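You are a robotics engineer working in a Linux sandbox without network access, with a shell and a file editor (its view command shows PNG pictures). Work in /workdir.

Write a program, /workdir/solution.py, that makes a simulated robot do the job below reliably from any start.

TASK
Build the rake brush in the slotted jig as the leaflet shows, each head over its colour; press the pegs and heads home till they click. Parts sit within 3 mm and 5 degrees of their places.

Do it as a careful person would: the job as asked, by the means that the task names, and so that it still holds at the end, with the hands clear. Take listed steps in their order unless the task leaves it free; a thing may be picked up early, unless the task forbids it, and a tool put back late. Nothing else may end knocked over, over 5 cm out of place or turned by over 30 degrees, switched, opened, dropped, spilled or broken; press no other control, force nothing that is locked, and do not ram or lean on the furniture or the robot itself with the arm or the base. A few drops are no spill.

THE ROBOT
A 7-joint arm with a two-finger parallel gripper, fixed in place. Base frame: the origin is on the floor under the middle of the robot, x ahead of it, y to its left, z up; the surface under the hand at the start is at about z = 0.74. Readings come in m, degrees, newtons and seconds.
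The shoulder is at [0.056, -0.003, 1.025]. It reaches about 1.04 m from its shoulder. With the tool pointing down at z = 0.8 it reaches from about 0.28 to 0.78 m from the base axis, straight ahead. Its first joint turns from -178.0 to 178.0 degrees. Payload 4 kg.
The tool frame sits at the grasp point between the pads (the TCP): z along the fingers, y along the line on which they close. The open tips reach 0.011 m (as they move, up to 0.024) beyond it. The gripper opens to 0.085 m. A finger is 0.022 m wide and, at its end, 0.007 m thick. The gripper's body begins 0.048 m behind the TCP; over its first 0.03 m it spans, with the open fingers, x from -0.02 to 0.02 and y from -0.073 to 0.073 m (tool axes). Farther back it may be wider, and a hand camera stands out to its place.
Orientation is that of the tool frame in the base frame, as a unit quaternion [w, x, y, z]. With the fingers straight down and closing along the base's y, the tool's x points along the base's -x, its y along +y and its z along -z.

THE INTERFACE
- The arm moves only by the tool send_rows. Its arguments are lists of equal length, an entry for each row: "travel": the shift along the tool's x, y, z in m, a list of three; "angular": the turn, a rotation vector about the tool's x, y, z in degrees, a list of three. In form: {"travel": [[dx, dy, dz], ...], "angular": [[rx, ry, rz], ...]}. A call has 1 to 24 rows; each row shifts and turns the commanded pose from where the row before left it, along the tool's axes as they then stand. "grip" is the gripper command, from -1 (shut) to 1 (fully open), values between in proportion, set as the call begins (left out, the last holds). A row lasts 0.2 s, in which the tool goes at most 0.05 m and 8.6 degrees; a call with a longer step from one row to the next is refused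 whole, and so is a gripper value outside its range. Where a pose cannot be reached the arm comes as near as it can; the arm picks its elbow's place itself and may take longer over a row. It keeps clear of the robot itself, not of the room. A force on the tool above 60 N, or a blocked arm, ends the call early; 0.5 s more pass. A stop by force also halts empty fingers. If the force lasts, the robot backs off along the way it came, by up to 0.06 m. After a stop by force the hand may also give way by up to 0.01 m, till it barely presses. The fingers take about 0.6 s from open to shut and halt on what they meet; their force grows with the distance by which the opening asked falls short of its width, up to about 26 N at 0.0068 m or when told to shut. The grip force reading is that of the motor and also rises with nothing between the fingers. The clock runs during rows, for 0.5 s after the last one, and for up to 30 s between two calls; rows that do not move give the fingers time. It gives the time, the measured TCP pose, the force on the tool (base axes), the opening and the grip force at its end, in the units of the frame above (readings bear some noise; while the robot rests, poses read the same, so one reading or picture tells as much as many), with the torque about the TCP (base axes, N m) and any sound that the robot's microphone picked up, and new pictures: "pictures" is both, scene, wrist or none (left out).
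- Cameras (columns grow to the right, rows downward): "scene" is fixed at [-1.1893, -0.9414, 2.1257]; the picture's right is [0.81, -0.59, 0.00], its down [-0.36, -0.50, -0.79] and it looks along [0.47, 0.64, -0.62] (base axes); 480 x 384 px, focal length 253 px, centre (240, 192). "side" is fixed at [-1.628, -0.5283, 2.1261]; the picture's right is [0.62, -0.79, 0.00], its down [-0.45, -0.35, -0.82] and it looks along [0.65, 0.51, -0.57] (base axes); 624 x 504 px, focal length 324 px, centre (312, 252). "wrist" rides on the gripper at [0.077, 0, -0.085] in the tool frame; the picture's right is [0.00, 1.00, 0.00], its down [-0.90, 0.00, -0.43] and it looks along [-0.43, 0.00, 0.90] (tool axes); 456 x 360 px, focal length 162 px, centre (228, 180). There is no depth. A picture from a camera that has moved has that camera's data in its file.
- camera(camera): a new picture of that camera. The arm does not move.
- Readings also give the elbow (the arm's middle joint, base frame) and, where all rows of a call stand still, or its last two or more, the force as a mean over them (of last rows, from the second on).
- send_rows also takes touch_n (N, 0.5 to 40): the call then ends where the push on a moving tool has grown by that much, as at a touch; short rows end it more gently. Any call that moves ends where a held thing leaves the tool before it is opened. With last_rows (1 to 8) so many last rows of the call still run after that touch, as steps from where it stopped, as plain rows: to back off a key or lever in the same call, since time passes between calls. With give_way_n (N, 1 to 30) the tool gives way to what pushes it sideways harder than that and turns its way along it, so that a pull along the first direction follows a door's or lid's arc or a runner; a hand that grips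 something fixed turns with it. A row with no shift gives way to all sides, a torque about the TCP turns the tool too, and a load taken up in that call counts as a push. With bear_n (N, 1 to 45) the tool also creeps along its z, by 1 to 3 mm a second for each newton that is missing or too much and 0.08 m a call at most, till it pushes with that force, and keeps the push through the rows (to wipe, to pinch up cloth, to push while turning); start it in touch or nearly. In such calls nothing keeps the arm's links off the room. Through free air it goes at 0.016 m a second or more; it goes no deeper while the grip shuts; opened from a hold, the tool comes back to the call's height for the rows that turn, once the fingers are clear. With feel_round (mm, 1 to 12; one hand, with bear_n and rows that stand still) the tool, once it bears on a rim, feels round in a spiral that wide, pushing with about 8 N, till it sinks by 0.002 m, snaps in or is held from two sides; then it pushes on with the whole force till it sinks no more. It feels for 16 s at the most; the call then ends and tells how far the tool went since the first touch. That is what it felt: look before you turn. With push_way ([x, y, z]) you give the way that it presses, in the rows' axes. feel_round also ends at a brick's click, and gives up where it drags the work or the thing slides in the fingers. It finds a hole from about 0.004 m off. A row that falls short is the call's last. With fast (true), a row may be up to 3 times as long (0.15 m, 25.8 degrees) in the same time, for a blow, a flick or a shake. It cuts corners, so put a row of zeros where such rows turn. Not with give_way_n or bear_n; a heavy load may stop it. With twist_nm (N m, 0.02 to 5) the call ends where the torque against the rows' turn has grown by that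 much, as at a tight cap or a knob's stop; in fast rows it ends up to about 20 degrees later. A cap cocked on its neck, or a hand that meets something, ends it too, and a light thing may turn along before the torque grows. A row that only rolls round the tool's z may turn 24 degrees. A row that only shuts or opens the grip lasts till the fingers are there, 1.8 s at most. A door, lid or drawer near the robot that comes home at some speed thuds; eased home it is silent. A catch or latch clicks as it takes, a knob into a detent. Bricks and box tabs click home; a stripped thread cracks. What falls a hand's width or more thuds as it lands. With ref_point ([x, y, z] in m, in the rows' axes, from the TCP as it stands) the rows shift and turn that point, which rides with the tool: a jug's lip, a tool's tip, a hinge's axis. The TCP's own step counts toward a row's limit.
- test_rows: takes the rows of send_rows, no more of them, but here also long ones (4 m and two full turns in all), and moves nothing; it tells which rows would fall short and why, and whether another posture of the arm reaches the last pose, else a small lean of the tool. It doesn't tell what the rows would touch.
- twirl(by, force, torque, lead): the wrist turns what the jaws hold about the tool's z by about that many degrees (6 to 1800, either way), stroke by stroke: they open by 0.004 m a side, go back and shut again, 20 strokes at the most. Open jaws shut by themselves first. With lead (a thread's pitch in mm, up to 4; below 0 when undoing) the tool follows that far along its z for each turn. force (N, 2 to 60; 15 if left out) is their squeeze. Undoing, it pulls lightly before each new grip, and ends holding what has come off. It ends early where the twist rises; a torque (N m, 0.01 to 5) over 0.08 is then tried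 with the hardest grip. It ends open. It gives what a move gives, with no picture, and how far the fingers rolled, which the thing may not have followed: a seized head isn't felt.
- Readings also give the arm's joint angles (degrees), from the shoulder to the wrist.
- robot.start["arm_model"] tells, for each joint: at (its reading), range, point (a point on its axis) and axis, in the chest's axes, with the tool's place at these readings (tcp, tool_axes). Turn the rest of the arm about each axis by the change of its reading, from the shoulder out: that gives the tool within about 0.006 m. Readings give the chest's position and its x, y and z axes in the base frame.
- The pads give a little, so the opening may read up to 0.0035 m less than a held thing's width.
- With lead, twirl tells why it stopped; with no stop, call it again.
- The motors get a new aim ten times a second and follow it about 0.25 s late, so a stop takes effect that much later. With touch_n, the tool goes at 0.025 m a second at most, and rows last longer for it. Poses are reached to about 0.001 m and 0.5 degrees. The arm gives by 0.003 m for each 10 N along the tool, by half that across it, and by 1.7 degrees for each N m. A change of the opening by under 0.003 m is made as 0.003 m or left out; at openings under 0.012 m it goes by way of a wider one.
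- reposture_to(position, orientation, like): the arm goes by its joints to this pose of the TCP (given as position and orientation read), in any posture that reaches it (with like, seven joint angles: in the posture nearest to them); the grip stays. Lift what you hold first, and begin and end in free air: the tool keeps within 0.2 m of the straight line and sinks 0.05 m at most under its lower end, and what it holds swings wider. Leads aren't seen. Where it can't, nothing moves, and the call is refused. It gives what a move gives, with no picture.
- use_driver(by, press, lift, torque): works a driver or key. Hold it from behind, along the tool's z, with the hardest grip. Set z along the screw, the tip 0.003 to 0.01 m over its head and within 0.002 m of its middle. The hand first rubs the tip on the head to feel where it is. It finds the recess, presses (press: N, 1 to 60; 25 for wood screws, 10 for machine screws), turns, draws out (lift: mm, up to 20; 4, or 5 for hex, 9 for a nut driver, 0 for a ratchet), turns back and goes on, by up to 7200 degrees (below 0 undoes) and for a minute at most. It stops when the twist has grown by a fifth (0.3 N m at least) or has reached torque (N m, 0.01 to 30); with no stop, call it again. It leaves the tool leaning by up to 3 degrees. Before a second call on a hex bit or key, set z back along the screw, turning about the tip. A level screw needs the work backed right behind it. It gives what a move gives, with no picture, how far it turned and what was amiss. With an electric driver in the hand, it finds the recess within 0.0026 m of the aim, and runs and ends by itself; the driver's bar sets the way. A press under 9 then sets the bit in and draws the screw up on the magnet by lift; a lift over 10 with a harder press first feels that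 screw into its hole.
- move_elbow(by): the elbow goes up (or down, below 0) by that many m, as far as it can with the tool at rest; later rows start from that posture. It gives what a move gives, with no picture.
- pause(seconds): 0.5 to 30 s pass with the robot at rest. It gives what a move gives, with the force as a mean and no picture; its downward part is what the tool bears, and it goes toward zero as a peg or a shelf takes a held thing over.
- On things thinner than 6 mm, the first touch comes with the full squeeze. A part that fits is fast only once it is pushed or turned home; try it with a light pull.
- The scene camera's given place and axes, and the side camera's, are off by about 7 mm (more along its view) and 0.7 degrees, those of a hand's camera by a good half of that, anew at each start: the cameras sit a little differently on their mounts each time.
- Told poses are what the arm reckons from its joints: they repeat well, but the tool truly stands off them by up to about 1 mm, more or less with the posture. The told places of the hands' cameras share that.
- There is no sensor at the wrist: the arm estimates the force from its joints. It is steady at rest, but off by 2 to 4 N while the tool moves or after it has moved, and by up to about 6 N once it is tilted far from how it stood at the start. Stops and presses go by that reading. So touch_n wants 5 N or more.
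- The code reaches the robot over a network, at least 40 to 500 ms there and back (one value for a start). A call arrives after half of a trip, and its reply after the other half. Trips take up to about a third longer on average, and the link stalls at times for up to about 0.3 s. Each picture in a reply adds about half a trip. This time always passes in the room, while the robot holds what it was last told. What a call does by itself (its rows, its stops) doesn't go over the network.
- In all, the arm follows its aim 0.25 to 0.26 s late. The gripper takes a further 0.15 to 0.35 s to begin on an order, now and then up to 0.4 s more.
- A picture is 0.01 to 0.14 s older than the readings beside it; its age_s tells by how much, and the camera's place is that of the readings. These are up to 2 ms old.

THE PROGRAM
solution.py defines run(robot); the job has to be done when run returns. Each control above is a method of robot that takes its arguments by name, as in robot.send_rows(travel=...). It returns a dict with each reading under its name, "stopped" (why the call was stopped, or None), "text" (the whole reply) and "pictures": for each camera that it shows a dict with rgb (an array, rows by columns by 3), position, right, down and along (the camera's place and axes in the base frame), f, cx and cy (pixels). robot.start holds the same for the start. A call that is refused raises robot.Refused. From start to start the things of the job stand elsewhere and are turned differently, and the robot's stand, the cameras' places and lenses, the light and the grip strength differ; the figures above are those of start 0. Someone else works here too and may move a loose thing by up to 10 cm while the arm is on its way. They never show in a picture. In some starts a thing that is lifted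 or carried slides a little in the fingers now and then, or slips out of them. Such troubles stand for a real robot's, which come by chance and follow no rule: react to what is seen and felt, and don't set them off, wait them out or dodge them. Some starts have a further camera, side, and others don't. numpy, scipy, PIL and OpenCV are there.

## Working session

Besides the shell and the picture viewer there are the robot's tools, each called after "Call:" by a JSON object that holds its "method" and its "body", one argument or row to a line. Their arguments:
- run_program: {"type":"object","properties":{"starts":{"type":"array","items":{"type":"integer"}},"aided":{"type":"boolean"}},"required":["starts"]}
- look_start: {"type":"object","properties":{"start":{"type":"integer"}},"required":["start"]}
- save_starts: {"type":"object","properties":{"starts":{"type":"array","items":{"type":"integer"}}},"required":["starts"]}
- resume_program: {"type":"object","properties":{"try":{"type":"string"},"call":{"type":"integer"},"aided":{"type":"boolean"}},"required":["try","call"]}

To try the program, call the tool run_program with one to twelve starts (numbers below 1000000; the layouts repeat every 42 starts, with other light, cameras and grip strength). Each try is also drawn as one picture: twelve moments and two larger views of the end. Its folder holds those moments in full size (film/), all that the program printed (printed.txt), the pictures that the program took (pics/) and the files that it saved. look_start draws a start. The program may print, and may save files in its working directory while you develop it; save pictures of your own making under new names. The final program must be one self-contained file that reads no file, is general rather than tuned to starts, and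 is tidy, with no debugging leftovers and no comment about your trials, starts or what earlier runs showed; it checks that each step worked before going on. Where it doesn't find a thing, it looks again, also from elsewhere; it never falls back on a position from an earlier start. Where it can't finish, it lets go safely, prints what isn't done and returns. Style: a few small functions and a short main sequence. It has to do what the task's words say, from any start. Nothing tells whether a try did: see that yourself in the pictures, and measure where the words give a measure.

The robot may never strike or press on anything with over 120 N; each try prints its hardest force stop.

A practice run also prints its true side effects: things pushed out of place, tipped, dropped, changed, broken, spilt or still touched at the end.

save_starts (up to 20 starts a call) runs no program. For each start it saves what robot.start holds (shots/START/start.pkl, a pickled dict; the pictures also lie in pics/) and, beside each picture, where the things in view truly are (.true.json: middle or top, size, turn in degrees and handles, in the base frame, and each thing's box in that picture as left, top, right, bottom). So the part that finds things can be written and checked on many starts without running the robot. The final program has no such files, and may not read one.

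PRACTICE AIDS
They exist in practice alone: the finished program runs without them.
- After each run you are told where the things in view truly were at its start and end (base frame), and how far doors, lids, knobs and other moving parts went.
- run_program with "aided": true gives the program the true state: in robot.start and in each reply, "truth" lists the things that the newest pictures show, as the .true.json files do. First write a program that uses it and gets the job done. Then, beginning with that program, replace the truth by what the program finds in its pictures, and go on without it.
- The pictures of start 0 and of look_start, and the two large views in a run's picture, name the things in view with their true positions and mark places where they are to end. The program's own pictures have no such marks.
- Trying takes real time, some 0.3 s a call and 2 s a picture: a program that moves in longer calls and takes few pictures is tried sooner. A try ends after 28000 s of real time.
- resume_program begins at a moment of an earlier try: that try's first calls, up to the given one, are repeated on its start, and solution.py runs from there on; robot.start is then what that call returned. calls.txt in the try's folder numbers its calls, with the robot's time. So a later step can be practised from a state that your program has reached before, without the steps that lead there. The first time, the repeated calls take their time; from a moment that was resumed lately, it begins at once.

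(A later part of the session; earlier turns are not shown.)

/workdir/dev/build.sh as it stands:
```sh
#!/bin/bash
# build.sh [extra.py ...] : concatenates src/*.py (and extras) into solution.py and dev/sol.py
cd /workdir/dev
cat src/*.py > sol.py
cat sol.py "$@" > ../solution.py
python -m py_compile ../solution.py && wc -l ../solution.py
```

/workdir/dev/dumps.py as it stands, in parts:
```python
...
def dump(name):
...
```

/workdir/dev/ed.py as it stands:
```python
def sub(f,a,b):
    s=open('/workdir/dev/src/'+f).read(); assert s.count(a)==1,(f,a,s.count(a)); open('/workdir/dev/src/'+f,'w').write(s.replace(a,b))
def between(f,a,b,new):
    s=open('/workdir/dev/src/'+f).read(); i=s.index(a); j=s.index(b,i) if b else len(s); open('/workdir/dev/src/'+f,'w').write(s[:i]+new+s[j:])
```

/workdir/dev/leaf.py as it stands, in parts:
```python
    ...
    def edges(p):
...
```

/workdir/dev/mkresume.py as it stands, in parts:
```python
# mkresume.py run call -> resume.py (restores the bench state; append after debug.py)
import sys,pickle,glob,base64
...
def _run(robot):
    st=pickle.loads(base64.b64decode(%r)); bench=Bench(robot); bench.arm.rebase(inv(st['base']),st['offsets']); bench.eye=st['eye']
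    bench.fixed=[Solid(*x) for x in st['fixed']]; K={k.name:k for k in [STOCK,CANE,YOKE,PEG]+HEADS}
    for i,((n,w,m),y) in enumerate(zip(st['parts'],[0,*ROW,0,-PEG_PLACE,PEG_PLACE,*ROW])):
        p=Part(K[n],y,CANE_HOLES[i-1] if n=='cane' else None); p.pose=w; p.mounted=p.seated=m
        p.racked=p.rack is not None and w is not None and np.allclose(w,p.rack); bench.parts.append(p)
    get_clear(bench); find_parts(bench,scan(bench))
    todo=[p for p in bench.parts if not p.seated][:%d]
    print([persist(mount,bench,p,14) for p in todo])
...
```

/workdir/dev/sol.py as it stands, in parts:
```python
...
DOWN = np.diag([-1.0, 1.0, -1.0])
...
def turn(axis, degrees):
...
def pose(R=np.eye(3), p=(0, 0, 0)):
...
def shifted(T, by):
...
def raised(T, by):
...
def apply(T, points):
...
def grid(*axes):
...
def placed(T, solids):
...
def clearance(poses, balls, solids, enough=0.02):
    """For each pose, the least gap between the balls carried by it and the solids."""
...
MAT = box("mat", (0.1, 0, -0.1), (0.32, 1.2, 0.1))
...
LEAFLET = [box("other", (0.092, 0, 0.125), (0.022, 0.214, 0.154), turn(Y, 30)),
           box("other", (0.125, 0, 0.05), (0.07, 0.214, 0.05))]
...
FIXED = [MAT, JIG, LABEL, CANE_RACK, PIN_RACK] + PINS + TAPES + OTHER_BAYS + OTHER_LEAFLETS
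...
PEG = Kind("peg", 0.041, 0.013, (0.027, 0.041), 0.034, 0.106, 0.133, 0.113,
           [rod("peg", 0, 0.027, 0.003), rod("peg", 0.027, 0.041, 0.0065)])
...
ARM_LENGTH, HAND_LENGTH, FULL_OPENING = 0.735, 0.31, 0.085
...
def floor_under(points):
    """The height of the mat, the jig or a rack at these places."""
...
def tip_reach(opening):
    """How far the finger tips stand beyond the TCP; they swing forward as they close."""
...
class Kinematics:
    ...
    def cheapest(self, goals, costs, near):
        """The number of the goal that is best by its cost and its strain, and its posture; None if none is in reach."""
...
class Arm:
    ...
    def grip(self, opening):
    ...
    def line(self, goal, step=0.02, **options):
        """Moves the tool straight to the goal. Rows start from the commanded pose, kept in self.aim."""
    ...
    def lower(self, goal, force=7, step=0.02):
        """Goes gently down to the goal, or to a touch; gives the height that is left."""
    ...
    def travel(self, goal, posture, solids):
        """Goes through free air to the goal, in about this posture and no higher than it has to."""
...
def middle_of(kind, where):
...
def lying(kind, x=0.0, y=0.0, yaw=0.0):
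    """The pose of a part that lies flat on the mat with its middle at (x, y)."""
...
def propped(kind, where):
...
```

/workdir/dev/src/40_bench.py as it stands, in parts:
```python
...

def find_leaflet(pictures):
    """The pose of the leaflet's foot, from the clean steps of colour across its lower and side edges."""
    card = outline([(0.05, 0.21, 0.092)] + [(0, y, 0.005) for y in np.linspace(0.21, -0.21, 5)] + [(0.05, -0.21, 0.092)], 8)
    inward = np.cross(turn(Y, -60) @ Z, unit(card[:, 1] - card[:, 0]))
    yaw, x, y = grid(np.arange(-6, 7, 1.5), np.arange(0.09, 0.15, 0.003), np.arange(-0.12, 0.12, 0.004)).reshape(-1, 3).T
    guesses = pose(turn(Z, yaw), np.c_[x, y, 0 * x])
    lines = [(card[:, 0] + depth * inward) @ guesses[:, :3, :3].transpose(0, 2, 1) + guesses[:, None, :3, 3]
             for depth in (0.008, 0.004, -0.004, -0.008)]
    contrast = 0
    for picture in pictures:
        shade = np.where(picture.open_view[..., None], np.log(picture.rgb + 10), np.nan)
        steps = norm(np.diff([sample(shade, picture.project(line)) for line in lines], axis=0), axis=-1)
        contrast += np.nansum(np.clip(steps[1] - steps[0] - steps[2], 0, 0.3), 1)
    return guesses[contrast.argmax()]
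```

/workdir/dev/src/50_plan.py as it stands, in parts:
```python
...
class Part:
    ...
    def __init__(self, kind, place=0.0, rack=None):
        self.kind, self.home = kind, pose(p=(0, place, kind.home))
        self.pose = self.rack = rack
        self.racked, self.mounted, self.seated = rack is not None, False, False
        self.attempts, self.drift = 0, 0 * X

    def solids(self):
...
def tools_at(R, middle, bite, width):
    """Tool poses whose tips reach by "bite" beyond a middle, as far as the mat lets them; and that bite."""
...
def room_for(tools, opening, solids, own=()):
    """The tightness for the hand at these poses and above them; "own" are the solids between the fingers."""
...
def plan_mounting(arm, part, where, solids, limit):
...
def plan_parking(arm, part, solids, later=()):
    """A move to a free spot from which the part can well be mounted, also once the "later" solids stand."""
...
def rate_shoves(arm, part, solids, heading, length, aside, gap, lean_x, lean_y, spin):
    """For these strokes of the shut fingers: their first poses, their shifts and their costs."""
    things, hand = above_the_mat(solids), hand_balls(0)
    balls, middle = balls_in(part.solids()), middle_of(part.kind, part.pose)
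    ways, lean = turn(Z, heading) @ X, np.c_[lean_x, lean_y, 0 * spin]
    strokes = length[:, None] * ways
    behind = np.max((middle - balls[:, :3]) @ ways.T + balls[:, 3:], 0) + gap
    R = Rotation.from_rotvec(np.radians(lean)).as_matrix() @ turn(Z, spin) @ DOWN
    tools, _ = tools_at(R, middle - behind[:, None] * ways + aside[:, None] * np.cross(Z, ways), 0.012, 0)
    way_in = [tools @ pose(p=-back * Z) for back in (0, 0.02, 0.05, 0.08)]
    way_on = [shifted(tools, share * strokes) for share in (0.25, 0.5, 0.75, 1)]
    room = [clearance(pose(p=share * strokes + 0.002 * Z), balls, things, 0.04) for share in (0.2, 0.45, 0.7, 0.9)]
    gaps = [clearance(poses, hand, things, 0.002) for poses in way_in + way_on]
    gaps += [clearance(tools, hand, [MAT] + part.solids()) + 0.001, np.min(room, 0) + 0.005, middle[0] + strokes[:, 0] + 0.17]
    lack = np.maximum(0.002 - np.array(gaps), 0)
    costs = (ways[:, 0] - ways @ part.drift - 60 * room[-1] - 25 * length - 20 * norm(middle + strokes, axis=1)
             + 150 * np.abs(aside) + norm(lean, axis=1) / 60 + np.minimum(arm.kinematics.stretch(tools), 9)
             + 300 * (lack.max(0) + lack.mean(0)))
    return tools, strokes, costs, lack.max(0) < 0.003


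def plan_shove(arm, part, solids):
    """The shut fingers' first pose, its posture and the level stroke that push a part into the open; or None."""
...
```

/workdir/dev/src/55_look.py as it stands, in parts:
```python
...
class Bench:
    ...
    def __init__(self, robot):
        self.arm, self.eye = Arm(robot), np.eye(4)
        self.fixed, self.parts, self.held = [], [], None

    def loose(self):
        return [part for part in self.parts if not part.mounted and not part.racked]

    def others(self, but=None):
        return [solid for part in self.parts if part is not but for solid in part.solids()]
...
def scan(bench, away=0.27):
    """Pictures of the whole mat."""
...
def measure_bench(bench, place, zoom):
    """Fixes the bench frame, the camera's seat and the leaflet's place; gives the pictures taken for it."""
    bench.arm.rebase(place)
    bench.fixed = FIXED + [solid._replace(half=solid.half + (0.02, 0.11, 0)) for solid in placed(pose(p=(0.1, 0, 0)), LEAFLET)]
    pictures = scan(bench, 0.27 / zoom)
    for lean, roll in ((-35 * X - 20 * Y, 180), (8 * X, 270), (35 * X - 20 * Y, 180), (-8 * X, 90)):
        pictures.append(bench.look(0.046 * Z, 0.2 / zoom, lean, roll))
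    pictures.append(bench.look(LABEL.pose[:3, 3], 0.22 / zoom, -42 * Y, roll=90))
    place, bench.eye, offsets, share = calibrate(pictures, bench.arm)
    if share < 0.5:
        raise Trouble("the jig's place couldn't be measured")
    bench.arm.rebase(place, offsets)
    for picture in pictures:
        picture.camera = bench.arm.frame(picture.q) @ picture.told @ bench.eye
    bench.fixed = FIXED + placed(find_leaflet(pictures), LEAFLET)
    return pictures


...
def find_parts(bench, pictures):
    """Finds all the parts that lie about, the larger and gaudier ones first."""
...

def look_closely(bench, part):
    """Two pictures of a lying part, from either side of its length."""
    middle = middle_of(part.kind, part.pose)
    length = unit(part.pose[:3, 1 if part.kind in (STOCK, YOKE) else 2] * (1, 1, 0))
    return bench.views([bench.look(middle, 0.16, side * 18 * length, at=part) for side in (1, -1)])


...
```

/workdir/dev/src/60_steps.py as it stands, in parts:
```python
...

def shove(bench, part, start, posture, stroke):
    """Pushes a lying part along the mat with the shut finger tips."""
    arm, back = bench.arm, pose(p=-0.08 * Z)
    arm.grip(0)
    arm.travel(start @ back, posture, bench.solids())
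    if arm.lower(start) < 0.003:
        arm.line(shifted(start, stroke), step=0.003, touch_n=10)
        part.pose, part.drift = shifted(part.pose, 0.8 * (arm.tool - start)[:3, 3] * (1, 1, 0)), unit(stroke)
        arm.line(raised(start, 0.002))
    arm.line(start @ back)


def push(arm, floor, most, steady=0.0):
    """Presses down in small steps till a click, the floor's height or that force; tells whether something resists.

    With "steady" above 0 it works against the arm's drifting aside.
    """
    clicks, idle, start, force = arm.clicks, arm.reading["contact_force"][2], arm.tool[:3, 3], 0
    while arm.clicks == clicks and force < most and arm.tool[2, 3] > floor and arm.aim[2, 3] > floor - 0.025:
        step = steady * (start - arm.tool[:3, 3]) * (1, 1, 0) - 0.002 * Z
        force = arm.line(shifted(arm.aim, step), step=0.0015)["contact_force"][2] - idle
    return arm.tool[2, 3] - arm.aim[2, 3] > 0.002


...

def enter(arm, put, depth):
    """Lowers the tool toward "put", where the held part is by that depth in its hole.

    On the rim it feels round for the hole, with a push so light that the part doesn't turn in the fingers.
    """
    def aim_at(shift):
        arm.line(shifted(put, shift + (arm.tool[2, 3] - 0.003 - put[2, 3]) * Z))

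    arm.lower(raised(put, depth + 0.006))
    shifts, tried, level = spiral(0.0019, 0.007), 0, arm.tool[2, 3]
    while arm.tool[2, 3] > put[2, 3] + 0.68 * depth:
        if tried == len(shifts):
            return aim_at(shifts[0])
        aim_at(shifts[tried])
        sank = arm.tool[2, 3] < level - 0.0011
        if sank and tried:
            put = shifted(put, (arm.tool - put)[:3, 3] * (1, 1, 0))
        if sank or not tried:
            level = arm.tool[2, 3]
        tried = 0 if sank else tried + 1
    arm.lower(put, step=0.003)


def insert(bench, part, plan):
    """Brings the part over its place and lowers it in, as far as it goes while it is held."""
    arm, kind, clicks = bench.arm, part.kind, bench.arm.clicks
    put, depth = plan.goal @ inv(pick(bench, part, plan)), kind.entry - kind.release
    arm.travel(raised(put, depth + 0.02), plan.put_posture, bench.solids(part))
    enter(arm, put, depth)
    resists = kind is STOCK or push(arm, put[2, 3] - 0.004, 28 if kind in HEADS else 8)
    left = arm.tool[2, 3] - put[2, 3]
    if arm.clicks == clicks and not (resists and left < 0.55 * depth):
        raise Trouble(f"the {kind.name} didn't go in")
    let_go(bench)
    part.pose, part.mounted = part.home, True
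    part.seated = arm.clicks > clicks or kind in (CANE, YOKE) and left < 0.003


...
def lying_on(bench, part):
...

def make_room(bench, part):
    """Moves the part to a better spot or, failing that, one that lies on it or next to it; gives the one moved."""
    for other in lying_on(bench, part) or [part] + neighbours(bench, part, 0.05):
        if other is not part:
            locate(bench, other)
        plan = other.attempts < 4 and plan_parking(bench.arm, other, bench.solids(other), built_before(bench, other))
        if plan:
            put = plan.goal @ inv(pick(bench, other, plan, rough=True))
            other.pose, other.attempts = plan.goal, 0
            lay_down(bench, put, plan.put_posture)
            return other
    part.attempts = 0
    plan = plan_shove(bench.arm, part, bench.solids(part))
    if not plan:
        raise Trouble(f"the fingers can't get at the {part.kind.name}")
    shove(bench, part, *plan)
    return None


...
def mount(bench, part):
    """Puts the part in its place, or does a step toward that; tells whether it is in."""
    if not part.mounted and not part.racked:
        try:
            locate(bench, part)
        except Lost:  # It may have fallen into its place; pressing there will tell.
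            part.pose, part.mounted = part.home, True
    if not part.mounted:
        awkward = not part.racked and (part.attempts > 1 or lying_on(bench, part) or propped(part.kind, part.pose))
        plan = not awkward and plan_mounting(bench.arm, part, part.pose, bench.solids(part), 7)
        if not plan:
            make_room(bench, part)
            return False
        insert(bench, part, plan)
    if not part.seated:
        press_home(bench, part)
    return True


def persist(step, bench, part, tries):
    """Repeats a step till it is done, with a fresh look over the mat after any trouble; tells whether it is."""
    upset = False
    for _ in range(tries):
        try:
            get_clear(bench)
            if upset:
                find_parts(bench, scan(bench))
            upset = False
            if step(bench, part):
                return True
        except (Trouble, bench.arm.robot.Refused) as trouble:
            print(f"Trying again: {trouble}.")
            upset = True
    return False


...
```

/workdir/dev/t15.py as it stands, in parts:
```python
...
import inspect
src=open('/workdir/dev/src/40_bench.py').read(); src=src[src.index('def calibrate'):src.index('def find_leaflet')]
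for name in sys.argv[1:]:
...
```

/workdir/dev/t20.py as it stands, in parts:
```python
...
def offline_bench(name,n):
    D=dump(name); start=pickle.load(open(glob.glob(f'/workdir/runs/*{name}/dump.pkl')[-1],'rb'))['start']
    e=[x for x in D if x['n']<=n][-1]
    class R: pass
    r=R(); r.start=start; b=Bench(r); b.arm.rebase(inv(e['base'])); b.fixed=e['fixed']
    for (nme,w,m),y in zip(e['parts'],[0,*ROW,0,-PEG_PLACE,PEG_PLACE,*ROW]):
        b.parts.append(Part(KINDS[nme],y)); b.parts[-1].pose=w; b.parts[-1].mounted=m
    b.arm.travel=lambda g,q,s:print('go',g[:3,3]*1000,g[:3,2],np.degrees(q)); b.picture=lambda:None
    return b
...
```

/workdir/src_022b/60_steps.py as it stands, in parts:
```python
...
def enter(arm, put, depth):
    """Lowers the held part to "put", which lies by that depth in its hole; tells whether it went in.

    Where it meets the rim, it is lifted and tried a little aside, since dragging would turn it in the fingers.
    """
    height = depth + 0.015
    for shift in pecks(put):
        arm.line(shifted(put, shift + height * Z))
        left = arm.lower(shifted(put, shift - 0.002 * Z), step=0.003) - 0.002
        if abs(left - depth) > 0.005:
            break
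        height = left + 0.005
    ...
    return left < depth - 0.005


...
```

```bash
cd /workdir/dev; python - <<'EOF'
exec(open('/workdir/dev/ed.py').read())
sub('50_plan.py','''        self.attempts, self.drift = 0, 0 * X
''','''        self.attempts = 0
''')
sub('50_plan.py','''    costs = (ways[:, 0] - ways @ part.drift - 60''','''    costs = (ways[:, 0] - 60''')
sub('50_plan.py','''             + 300 * (lack.max(0) + lack.mean(0)))
    return tools, strokes, costs, lack.max(0) < 0.003
''','''             + 400 * (lack.max(0) + lack.mean(0)))
    return tools, strokes, costs, lack.max(0) < 0.0014
''')
sub('50_plan.py','''    """For these strokes of the shut fingers: their first poses, their shifts and their costs."""''','''    """For these strokes of the shut fingers: their first poses, their shifts, their costs and which have room."""''')
s=open('src/50_plan.py').read()+'''

def plan_nudge(bench, part):
    """Like a shove, but it moves the leaflet back a little from a part at its foot, as far as is harmless."""
    foot, middle = bench.leaflet, apply(inv(bench.leaflet), middle_of(part.kind, part.pose))
    length = min(0.025, 0.035 - norm((foot - bench.first_leaflet)[:3, 3]))
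    if length < 0.008 or middle[0] < -0.04 or abs(middle[1]) > 0.22:
        return None
    y, lean, spin = grid(np.arange(-0.19, 0.2, 0.02), (-10, 0, 10, 20), range(0, 360, 30)).reshape(-1, 3).T
    tools = foot @ pose(turn(Y, lean) @ turn(Z, spin) @ DOWN, np.outer(y, Y) + (-0.002, 0, 0.024)) @ pose(p=-tip_reach(0) * Z)
    stroke = (length + 0.004) * foot[:3, 0]
    costs = 15 * np.abs(y - 0.7 * middle[1]) + room_for(tools, 0, bench.solids())
    costs += room_for(shifted(tools, stroke), 0, FIXED + bench.others() + placed(shifted(foot, stroke), LEAFLET))
    best = bench.arm.kinematics.cheapest(tools, costs, bench.arm.q)
    return best and (tools[best[0]], best[1], stroke)
'''
open('src/50_plan.py','w').write(s)
between('60_steps.py','def shove(','def push(','''def shove(bench, start, posture, stroke):
    """Pushes something along the mat with the shut finger tips."""
    arm, back = bench.arm, pose(p=-0.08 * Z)
    arm.grip(0)
    arm.travel(start @ back, posture, bench.solids())
    if arm.lower(start) < 0.003:
        arm.line(shifted(start, stroke), step=0.003, touch_n=12)
        arm.line(raised(start, 0.002))
    arm.line(start @ back)
    arm.grip(FULL_OPENING)


''')
sub('60_steps.py','''    plan = plan_shove(bench.arm, part, bench.solids(part))
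''','''    plan = plan_nudge(bench, part) or plan_shove(bench.arm, part, bench.solids(part))
''')
sub('60_steps.py','''    shove(bench, part, *plan)
''','''    shove(bench, *plan)
    look_over(bench)
''')
sub('60_steps.py','''                find_parts(bench, scan(bench))
''','''                look_over(bench)
''')
sub('40_bench.py','''def find_leaflet(pictures):
    """The pose of the leaflet's foot, from the clean steps of colour across its lower and side edges."""''','''def find_leaflet(pictures, near, aside):
    """The pose of the leaflet's foot near a guess, from the clean steps of colour across its lower and side edges."""''')
sub('40_bench.py','''    yaw, x, y = grid(np.arange(-6, 7, 1.5), np.arange(0.09, 0.15, 0.003), np.arange(-0.12, 0.12, 0.004)).reshape(-1, 3).T
    guesses = pose(''','''    yaw, x, y = grid(np.arange(-5, 6) * 1.5, np.arange(-10, 11) * 0.003, np.arange(-aside, aside, 0.004)).reshape(-1, 3).T
    guesses = near @ pose(''')
sub('55_look.py','''    bench.fixed = FIXED + placed(find_leaflet(pictures), LEAFLET)
''','''    bench.first_leaflet = find_leaflet(pictures, pose(p=0.12 * X), 0.12)
    bench.set_leaflet(bench.first_leaflet)
''')
sub('55_look.py','''        self.fixed, self.parts, self.held = [], [], None
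''','''        self.fixed, self.parts, self.held = [], [], None
        self.leaflet = self.first_leaflet = None

    def set_leaflet(self, foot):
        self.leaflet, self.fixed = foot, FIXED + placed(foot, LEAFLET)
''')
sub('55_look.py','''def look_closely(''','''def look_over(bench):
    """Finds the leaflet and the loose parts anew."""
    pictures = scan(bench)
    bench.set_leaflet(find_leaflet(pictures, shifted(bench.leaflet, 0.009 * X), 0.02))
    find_parts(bench, pictures)


def look_closely(''')
s=open('mkresume.py').read().replace("; K={","; bench.first_leaflet=bench.leaflet=bench.fixed[-2].pose@inv(LEAFLET[0].pose); K={").replace("find_parts(bench,scan(bench))","look_over(bench)"); open('mkresume.py','w').write(s)
s=open('t20.py').read().replace("b.fixed=e['fixed']","b.fixed=e['fixed']; b.first_leaflet=b.leaflet=b.fixed[-2].pose@inv(LEAFLET[0].pose)"); open('t20.py','w').write(s)
EOF
./build.sh debug.py
cat > t32.py <<'EOF'
# gutter cases
exec(open('/workdir/dev/t20.py').read().split("if __name__")[0])
import sys
name=sys.argv[1]; b=offline_bench(name,9999); foot=b.leaflet
for k,y in eval(sys.argv[2]):
    part=b.parts[k]; b.set_leaflet(foot)
    for i,p in enumerate(b.parts): p.pose=p.home if i<k else None; p.mounted=i<k; p.racked=False
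    r=part.kind.width/2
    part.pose=foot@lying(part.kind,-r,y/1000-foot[1,3],90); out=[]; t=time.time()
    for n in range(3):
        out.append(str((middle_of(part.kind,part.pose)[:2]*1000).round()))
        p=plan_parking(b.arm,part,b.solids(part))
        if p: out.append('PARK %.1f w%.0f'%(p.cost,p.width*1000)); break
        s=plan_nudge(b,part)
        if s: b.set_leaflet(shifted(b.leaflet,s[2]-0.004*X)); out.append('nudge %s'%(s[0][:3,3]*1000).round()); continue
        s=plan_shove(b.arm,part,b.solids(part))
        if s: part.pose=shifted(part.pose,0.85*s[2]); out.append('z%s'%s[0][:3,2].round(1))
    print(part.kind.name,*out,'%.0fs'%(time.time()-t),flush=True)
EOF
timeout 400 python t32.py 025_start20 "[(3,36),(8,50),(12,40),(12,-20),(13,0),(3,170),(7,200)]"
cat > t33.py <<'EOF'
exec(open('/workdir/dev/t20.py').read().split("if __name__")[0])
import sys
for name in sys.argv[1:]:
    D=dump(name); b=offline_bench(name,9999); out=[]
    for i in range(13,len(D)-7):
        E=D[i:i+8]; ys=np.array([e['tool'][1,3] for e in E])
        if ys[0]>0.2 and ys[3]<-0.2 and ys[4]<-0.2 and ys[7]>0.2 and len(out)<3:
            f=inv(b.leaflet)@find_leaflet([e['pic'] for e in E],shifted(b.leaflet,0.009*X),0.02); out.append((E[0]['n'],(f[:2,3]*1000).round().tolist(),round(np.degrees(f[1,0]),1)))
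    print(name,out,flush=True); del D,b
EOF
timeout 170 python t33.py 025_start13 025_start15 025_start19 025_start21 024_start18
```

```text
1530 ../solution.py
cane [91. 36.] nudge [91. 22. 48.] [91. 36.] PARK 0.7 w12 7s
peg [90. 50.] nudge [91. 22. 48.] [90. 50.] PARK 1.2 w13 8s
pine head [88. 40.] nudge [91. 22. 48.] [88. 40.] PARK 0.7 w18 13s
pine head [ 90. -20.] nudge [ 93. -18.  48.] [ 90. -20.] PARK 0.7 w18 13s
flax head [89. -0.] nudge [ 93. -18.  48.] [89. -0.] PARK 0.7 w18 13s
cane [ 88. 170.] nudge [ 89. 102.  48.] [ 88. 170.] nudge [114. 103.  48.] [ 88. 170.] PARK 6.8 w66 14s
peg [ 87. 200.] z[-0.  0. -1.] [126. 294.] PARK 1.4 w13 13s
025_start13 [(699, [0.0, 0.0], np.float64(0.0))]
025_start15 [(88, [-0.0, 0.0], np.float64(-0.0))]
025_start19 [(483, [0.0, 0.0], np.float64(0.0)), (689, [0.0, 0.0], np.float64(0.0))]
025_start21 [(465, [0.0, 0.0], np.float64(0.0)), (502, [0.0, 0.0], np.float64(0.0))]
024_start18 [(75, [0.0, 0.0], np.float64(0.0)), (128, [0.0, 0.0], np.float64(0.0))]
```

```bash
cd /workdir/dev; timeout 100 python mkresume.py 025_start20 232 1; ./build.sh debug.py resume.py
```

```text
1541 ../solution.py
```

Call:
{"method": "resume_program", "body": {
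  "try": "025_start20",
  "call": 200,
  "aided": true
}}

```text
start 20: the program ran to its end; ended at 598 s after 101 calls; force stops 0; side effects: none; picture: runs/027_start20/film.png
truly, at the start (base frame, m): brush stock middle [0.461, 0.13, 0.751], turned -88.0 degrees; brush yoke middle [0.434, -0.134, 0.745], turned 72.0 degrees; short cane middle [0.637, 0.222, 0.778], turned -90.0 degrees; short cane middle [0.637, 0.181, 0.778], turned -90.0 degrees; short cane middle [0.637, 0.14, 0.778], turned -90.0 degrees; flax brush head middle [0.559, -0.338, 0.757], turned -140.0 degrees; pine brush head middle [0.64, -0.291, 0.755], turned -37.0 degrees; rush brush head middle [0.671, -0.326, 0.749], turned -94.0 degrees; heather brush head middle [0.447, -0.141, 0.758], turned 45.0 degrees; hemp brush head middle [0.406, -0.068, 0.749], turned 78.0 degrees; locking peg middle [0.558, 0.129, 0.746], turned 111.0 degrees; locking peg middle [0.61, 0.253, 0.746], turned -26.0 degrees; twine bridle middle [0.46, 0.335, 0.749], turned -90.0 degrees; brass collar middle [0.46, 0.41, 0.751], turned -90.0 degrees; new tuft middle [0.56, 0.38, 0.777], turned -90.0 degrees; clamp ring middle [0.46, 0.49, 0.744], turned -90.0 degrees
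truly, at the end (base frame, m): brush stock middle [0.57, -0.05, 0.802], turned -90.0 degrees; brush yoke middle [0.434, -0.134, 0.745], turned 72.0 degrees; short cane middle [0.637, 0.222, 0.778], turned -90.0 degrees; short cane middle [0.637, 0.181, 0.778], turned -90.0 degrees; short cane middle [0.571, -0.05, 0.875], turned -55.0 degrees; short cane middle [0.571, -0.072, 0.875], turned -90.0 degrees; short cane middle [0.571, -0.094, 0.875], turned -90.0 degrees; flax brush head middle [0.559, -0.338, 0.757], turned -140.0 degrees; pine brush head middle [0.64, -0.291, 0.755], turned -37.0 degrees; rush brush head middle [0.671, -0.326, 0.749], turned -94.0 degrees; heather brush head middle [0.447, -0.141, 0.758], turned 45.0 degrees; hemp brush head middle [0.406, -0.068, 0.749], turned 78.0 degrees; locking peg middle [0.61, 0.253, 0.746], turned -26.0 degrees; rake brush leaflet middle [0.785, -0.079, 0.873], turned -91.0 degrees; twine bridle middle [0.46, 0.335, 0.749], turned -90.0 degrees
[True]
calls 101 t 598 mounted 4 clicks 0 parked SHOVE cpu 45
```

```bash
cd /workdir/dev; python - <<'EOF'
exec(open('/workdir/dev/ed.py').read())
sub('50_plan.py','''    tools, _ = tools_at(R, middle - behind[:, None] * ways + aside[:, None] * np.cross(Z, ways), 0.012, 0)
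''','''    starts = middle - behind[:, None] * ways + aside[:, None] * np.cross(Z, ways)
    tools, _ = tools_at(R, starts, 0.012, 0)
''')
sub('50_plan.py','''    gaps += [clearance(tools, hand, [MAT] + part.solids()) + 0.001, np.min(room, 0) + 0.005, middle[0] + strokes[:, 0] + 0.17]
''','''    gaps += [clearance(tools, hand, [MAT] + part.solids()) + 0.001, middle[2] - floor_under(starts),
             np.min(room, 0) + 0.005, middle[0] + strokes[:, 0] + 0.17]
''')
EOF
cd ..; n=$(grep -n "doesn't go home" runs/025_start19/log.txt | cut -d: -f1); sed -n "$((n-52)),$((n+2))p" runs/025_start19/log.txt | cut -c1-120; grep -A22 "== mount peg" runs/025_start19/log.txt | grep -A20 "press peg" | cut -c1-120 | head -24
```

```text
   #431 t703 repo  [-0.0, 85.3, 195.0] w12.8 [-0.4, -3.9, -1.0]  
   #432 t704 send  [-0.0, 85.3, 195.1] w12.8 [-0.2, -4.1, -0.8]  
   hover peg true-est [0.1, 1.1, 0.8] tilt 8/0
   #433 t706 send {'touch_n': 7} [-0.2, 85.3, 180.8] w12.8 [-0.4, -2.8, 1.4]  
   #434 t706 send  [-0.2, 85.4, 178.0] w12.8 [-0.9, -3.1, 1.3]  
   #435 t707 send  [-0.0, 85.3, 175.0] w12.8 [-1.1, -2.8, 1.0]  
   #436 t708 send  [0.1, 86.0, 173.6] w12.8 [-0.7, -1.8, 3.7]  
   #437 t709 send  [0.5, 85.5, 172.4] w12.8 [-1.1, -2.0, 4.2]  
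   #438 t710 send  [0.0, 85.5, 172.1] w12.8 [-0.6, -2.6, 5.1]  
   #439 t711 send  [-0.3, 85.2, 172.1] w12.8 [-0.4, -2.6, 5.6]  
   #440 t712 send  [0.9, 84.2, 171.9] w12.8 [-1.8, -2.4, 5.4]  
   #441 t713 send  [1.8, 84.1, 171.9] w12.8 [-1.9, -3.6, 4.8]  
   #442 t714 send  [1.6, 84.6, 171.8] w12.8 [-1.2, -4.6, 4.6]  
   #443 t714 send  [0.1, 85.3, 171.5] w12.8 [-0.5, -4.7, 4.7]  
   #444 t715 send  [-1.6, 85.6, 171.8] w12.8 [0.8, -5.0, 4.2]  
   #445 t716 send  [-1.9, 85.2, 171.8] w12.8 [0.1, -3.1, 4.6]  
   #446 t717 send  [-1.9, 84.4, 171.6] w12.8 [-0.3, -1.6, 4.7]  
   #447 t718 send  [-0.7, 82.1, 171.4] w12.8 [-1.0, -1.4, 4.0]  
   #448 t719 send  [0.5, 81.3, 168.0] w12.8 [-1.1, -3.2, -0.5]  
   #449 t720 send {'touch_n': 7} [1.0, 81.7, 165.2] w12.8 [-1.2, -3.6, 1.2] stopped in row 4: TOUCH; the commanded pose 
  enter None calls 18 off [1.0, -3.6, 10.0]
   #450 t722 send  [1.2, 81.7, 164.9] w12.8 [-1.6, -3.0, 3.4]  
   #451 t723 send  [1.1, 81.7, 164.2] w12.8 [-1.3, -2.5, 6.2]  
   #452 t724 send  [0.9, 81.9, 163.8] w12.8 [-0.9, -2.4, 7.8]  
   #453 t725 send  [1.7, 82.1, 163.2] w12.8 [-1.5, -0.8, 11.5]  
   #454 t726 send  [1.7, 82.1, 162.9] w12.8 [-1.1, -2.1, 10.0]  
   before release peg true-est [0.3, 2.4, 0.3] tilt 15/1
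   #455 t727 send  [1.9, 81.9, 163.9] w12.8 [-1.4, -2.7, 2.4]  
   #456 t728 send {'grip': -0.49} [2.1, 82.0, 162.7] w21.5 [-0.9, -1.8, -0.6]  
   #457 t729 send  [1.8, 119.2, 177.8] w21.5 [-0.0, -2.0, -1.7]  
   #458 t731 send  [1.5, 118.6, 217.6] w21.5 [-0.5, -2.9, -1.5]  
  press peg
   #459 t732 send {'grip': -1.0} [1.5, 118.6, 217.8] w0.0 [-0.5, -2.9, -1.3]  
   #460 t735 repo  [0.9, 92.6, 224.1] w0.0 [0.1, -2.5, -0.5]  
   #461 t737 repo  [0.0, 65.9, 231.0] w0.0 [0.3, -1.5, 0.2]  
   #462 t740 send {'touch_n': 6} [0.7, 66.2, 186.0] w0.0 [-0.5, -1.2, -0.6] stopped in row 4: TOUCH; the commanded pose 
   #463 t741 send  [-0.1, 66.3, 183.9] w0.0 [-0.8, -1.1, -0.3]  
   #464 t742 send  [0.8, 66.6, 183.0] w0.0 [-0.5, -0.4, 1.9]  
   #465 t743 send  [1.3, 66.5, 182.5] w0.0 [-0.6, 0.2, 4.6]  
   #466 t744 send  [1.4, 66.9, 182.0] w0.0 [-0.2, 0.5, 5.8]  
   #467 t746 send  [1.6, 66.9, 181.5] w0.0 [-0.6, 1.2, 8.0]  
   #468 t747 send  [1.6, 66.8, 180.9] w0.0 [-0.5, 1.8, 9.7]  
   #469 t748 send  [0.5, 67.1, 180.2] w0.0 [-0.3, 2.5, 11.5]  
   #470 t749 send  [0.9, 66.8, 180.1] w0.0 [-0.7, 3.4, 14.5]  
   #471 t750 send  [0.9, 66.8, 180.1] w0.0 [-1.0, 3.6, 17.3]  
   #472 t751 send  [1.8, 66.5, 179.5] w0.0 [-1.3, 4.1, 20.4]  
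   #473 t752 send  [1.7, 66.3, 179.4] w0.0 [-0.9, 5.0, 21.7]  
   #474 t753 send  [1.1, 66.5, 179.1] w0.0 [-0.7, 5.5, 23.8]  
   #475 t754 send  [1.3, 66.7, 178.4] w0.0 [-1.0, 5.9, 26.5]  
   #476 t756 send  [1.4, 67.0, 178.0] w0.0 [-1.3, 6.2, 27.9]  
   #477 t757 send  [1.3, 67.0, 177.5] w0.0 [-1.2, 7.4, 29.4]  
   #478 t758 send  [1.5, 66.9, 227.1] w0.0 [0.4, -0.9, -0.3]  
!! press_home the peg doesn't go home
   #479 t759 send  [1.4, 66.9, 257.6] w0.0 [-0.0, -2.1, -0.6]  
   #480 t761 send {'grip': 1.0} [1.4, 66.9, 257.3] w85.3 [-0.0, -2.1, -0.3]  
  press peg
   #498 t810 send {'grip': -1.0} [7.4, 270.0, 159.5] w0.0 [0.1, -1.5, 0.9]  
   #499 t813 repo  [3.9, 167.5, 195.6] w0.0 [0.2, 0.9, 0.0]  
   #500 t816 repo  [-0.2, 66.1, 231.5] w0.0 [0.8, -1.3, 0.5]  
   #501 t819 send {'touch_n': 6} [0.4, 66.5, 178.9] w0.0 [-0.3, -0.6, 2.7] stopped in row 4: TOUCH; the commanded pose n
   #502 t820 send  [0.3, 66.9, 178.7] w0.0 [-0.5, 0.1, 5.1]  
   #503 t821 send  [1.0, 67.0, 178.1] w0.0 [-0.7, 0.6, 7.9]  
   #504 t822 send  [0.9, 67.1, 177.9] w0.0 [0.1, 0.9, 9.2]  
   #505 t823 send  [0.6, 66.9, 177.7] w0.0 [-0.1, 0.5, 11.4]  
   #506 t824 send  [0.6, 66.5, 177.5] w0.0 [-0.4, 1.3, 14.2]  
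   #507 t826 send  [1.1, 66.7, 177.0] w0.0 [-0.5, 1.1, 16.5]  
   #508 t827 send  [0.5, 67.0, 173.1] w0.0 [0.4, 1.8, 13.1]  
   #509 t828 send  [0.5, 66.8, 170.4] w0.0 [0.6, 1.7, 13.1]  
   #510 t829 send  [0.7, 67.2, 168.8] w0.0 [0.4, 2.4, 14.3]  {'heard': 'snap'}
   #511 t830 send  [0.5, 67.1, 217.8] w0.0 [-0.4, -1.2, 0.1]  
   #512 t831 send  [0.2, 67.4, 247.6] w0.0 [-0.9, -0.9, -1.6]  
   #513 t833 send {'grip': 1.0} [0.3, 67.4, 247.2] w85.3 [-1.0, -1.0, -1.6]  
   #514 t837 repo  [25.3, 104.8, 236.7] w85.3 [0.2, -0.9, -0.1]  
   #515 t838 send  [25.4, 104.7, 236.8] w85.3 [0.3, -0.8, -0.0]  
   #516 t839 send  [25.4, 104.7, 236.8] w85.3 [0.2, -0.9, -0.1]  
   mounted peg true-est [0.0, -0.3, -0.5] tilt 1/0
```

```bash
cd /workdir; grep -h "located peg" runs/02[1245]*/log.txt | grep -o "tilt [0-9]*/[0-9]*" | sort | uniq -c | sort -rn; echo; grep -h "hover peg" runs/02[1245]*/log.txt | grep -o "tilt [0-9]*/[0-9]*" | grep "/[01]$" | sort | uniq -c | sort -rn; echo;  grep -h "hover .* head" runs/02[1245]*/log.txt | grep -o "tilt [0-9]*/[0-9]*" | grep "/[01]$" | sort | uniq -c | sort -rn; grep "located peg\|held peg\|hover peg" runs/025_start19/log.txt; grep -n "located peg.*tilt \(8[0-4]/90\|\(8[7-9]\|9.\)/82\)" runs/02[1245]*/log.txt
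```

```text
    101 tilt 90/90
      6 tilt 82/82
      1 tilt 90/82
      1 tilt 89/90
      1 tilt 89/82
      1 tilt 83/82
      1 tilt 104/82
      1 tilt 103/5
      1 tilt 102/82

     20 tilt 1/0
     16 tilt 2/0
     11 tilt 0/0
      1 tilt 8/0
      1 tilt 7/0

     52 tilt 1/0
     37 tilt 0/0
      6 tilt 2/0
      1 tilt 45/0
      1 tilt 19/0
  located peg [-112.0, 0.0, 6.0] true-est [-0.2, 0.1, -0.5] tilt 90/90 1.4s
   held peg true-est [0.1, -0.3, 0.0] tilt 90/90
   hover peg true-est [0.1, -0.1, 0.9] tilt 90/90
  located peg [-115.0, -0.0, 6.0] true-est [-0.8, -0.2, -0.5] tilt 90/90 2.6s
   held peg true-est [0.5, 0.3, 0.3] tilt 89/90
   hover peg true-est [-1.5, -0.8, -1.5] tilt 1/0
  located peg [232.0, 288.0, 6.0] true-est [0.2, 0.6, 0.4] tilt 90/82 1.6s
   held peg true-est [-0.3, 0.2, 0.9] tilt 90/82
   hover peg true-est [0.1, 1.1, 0.8] tilt 8/0
runs/025_start19/log.txt:537:  located peg [232.0, 288.0, 6.0] true-est [0.2, 0.6, 0.4] tilt 90/82 1.6s
runs/025_start21/log.txt:671:  located peg [-32.0, 75.0, 6.0] true-est [-0.4, 0.7, 0.4] tilt 89/82 2.7s
```

```bash
cd /workdir/dev; python - <<'EOF'
exec(open('/workdir/dev/ed.py').read())
sub('60_steps.py','''in its hole.

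    On the rim''','''in its hole; tells whether it went in.

    On the rim''')
sub('60_steps.py','''            return aim_at(shifts[0])
''','''            aim_at(shifts[0])
            return False
''')
sub('60_steps.py','''    arm.lower(put, step=0.003)
''','''    arm.lower(put, step=0.003)
    return True
''')
sub('60_steps.py','''    enter(arm, put, depth)
''','''    entered = enter(arm, put, depth)
''')
sub('60_steps.py','''    left = arm.tool[2, 3] - put[2, 3]
    if arm.clicks == clicks and not (resists and left < 0.55 * depth):
''','''    down = arm.tool[2, 3] < put[2, 3] + 0.003
    if arm.clicks == clicks and not (resists and (entered or down)):
''')
sub('60_steps.py','''and left < 0.003
''','''and down
''')
sub('50_plan.py','''        self.attempts = 0
''','''        self.attempts, self.parked = 0, False
''')
sub('60_steps.py','''other.pose, other.attempts = plan.goal, 0''','''other.pose, other.attempts, other.parked = plan.goal, 0, True''')
sub('60_steps.py','''        awkward = not part.racked and (part.attempts > 1 or lying_on(bench, part) or propped(part.kind, part.pose))
        plan = not awkward and plan_mounting(''','''        plan = not awkward(bench, part) and plan_mounting(''')
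sub('60_steps.py','''def make_room(''','''def awkward(bench, part):
    """Whether the part had better be laid down afresh before it is mounted."""
    tipped = part.kind is PEG and part.pose[2, 2] > 0.1 and not part.parked
    return not part.racked and (tipped or part.attempts > 1 or lying_on(bench, part) or propped(part.kind, part.pose))


def make_room(''')
EOF
./build.sh debug.py
```

```text
1539 ../solution.py
```

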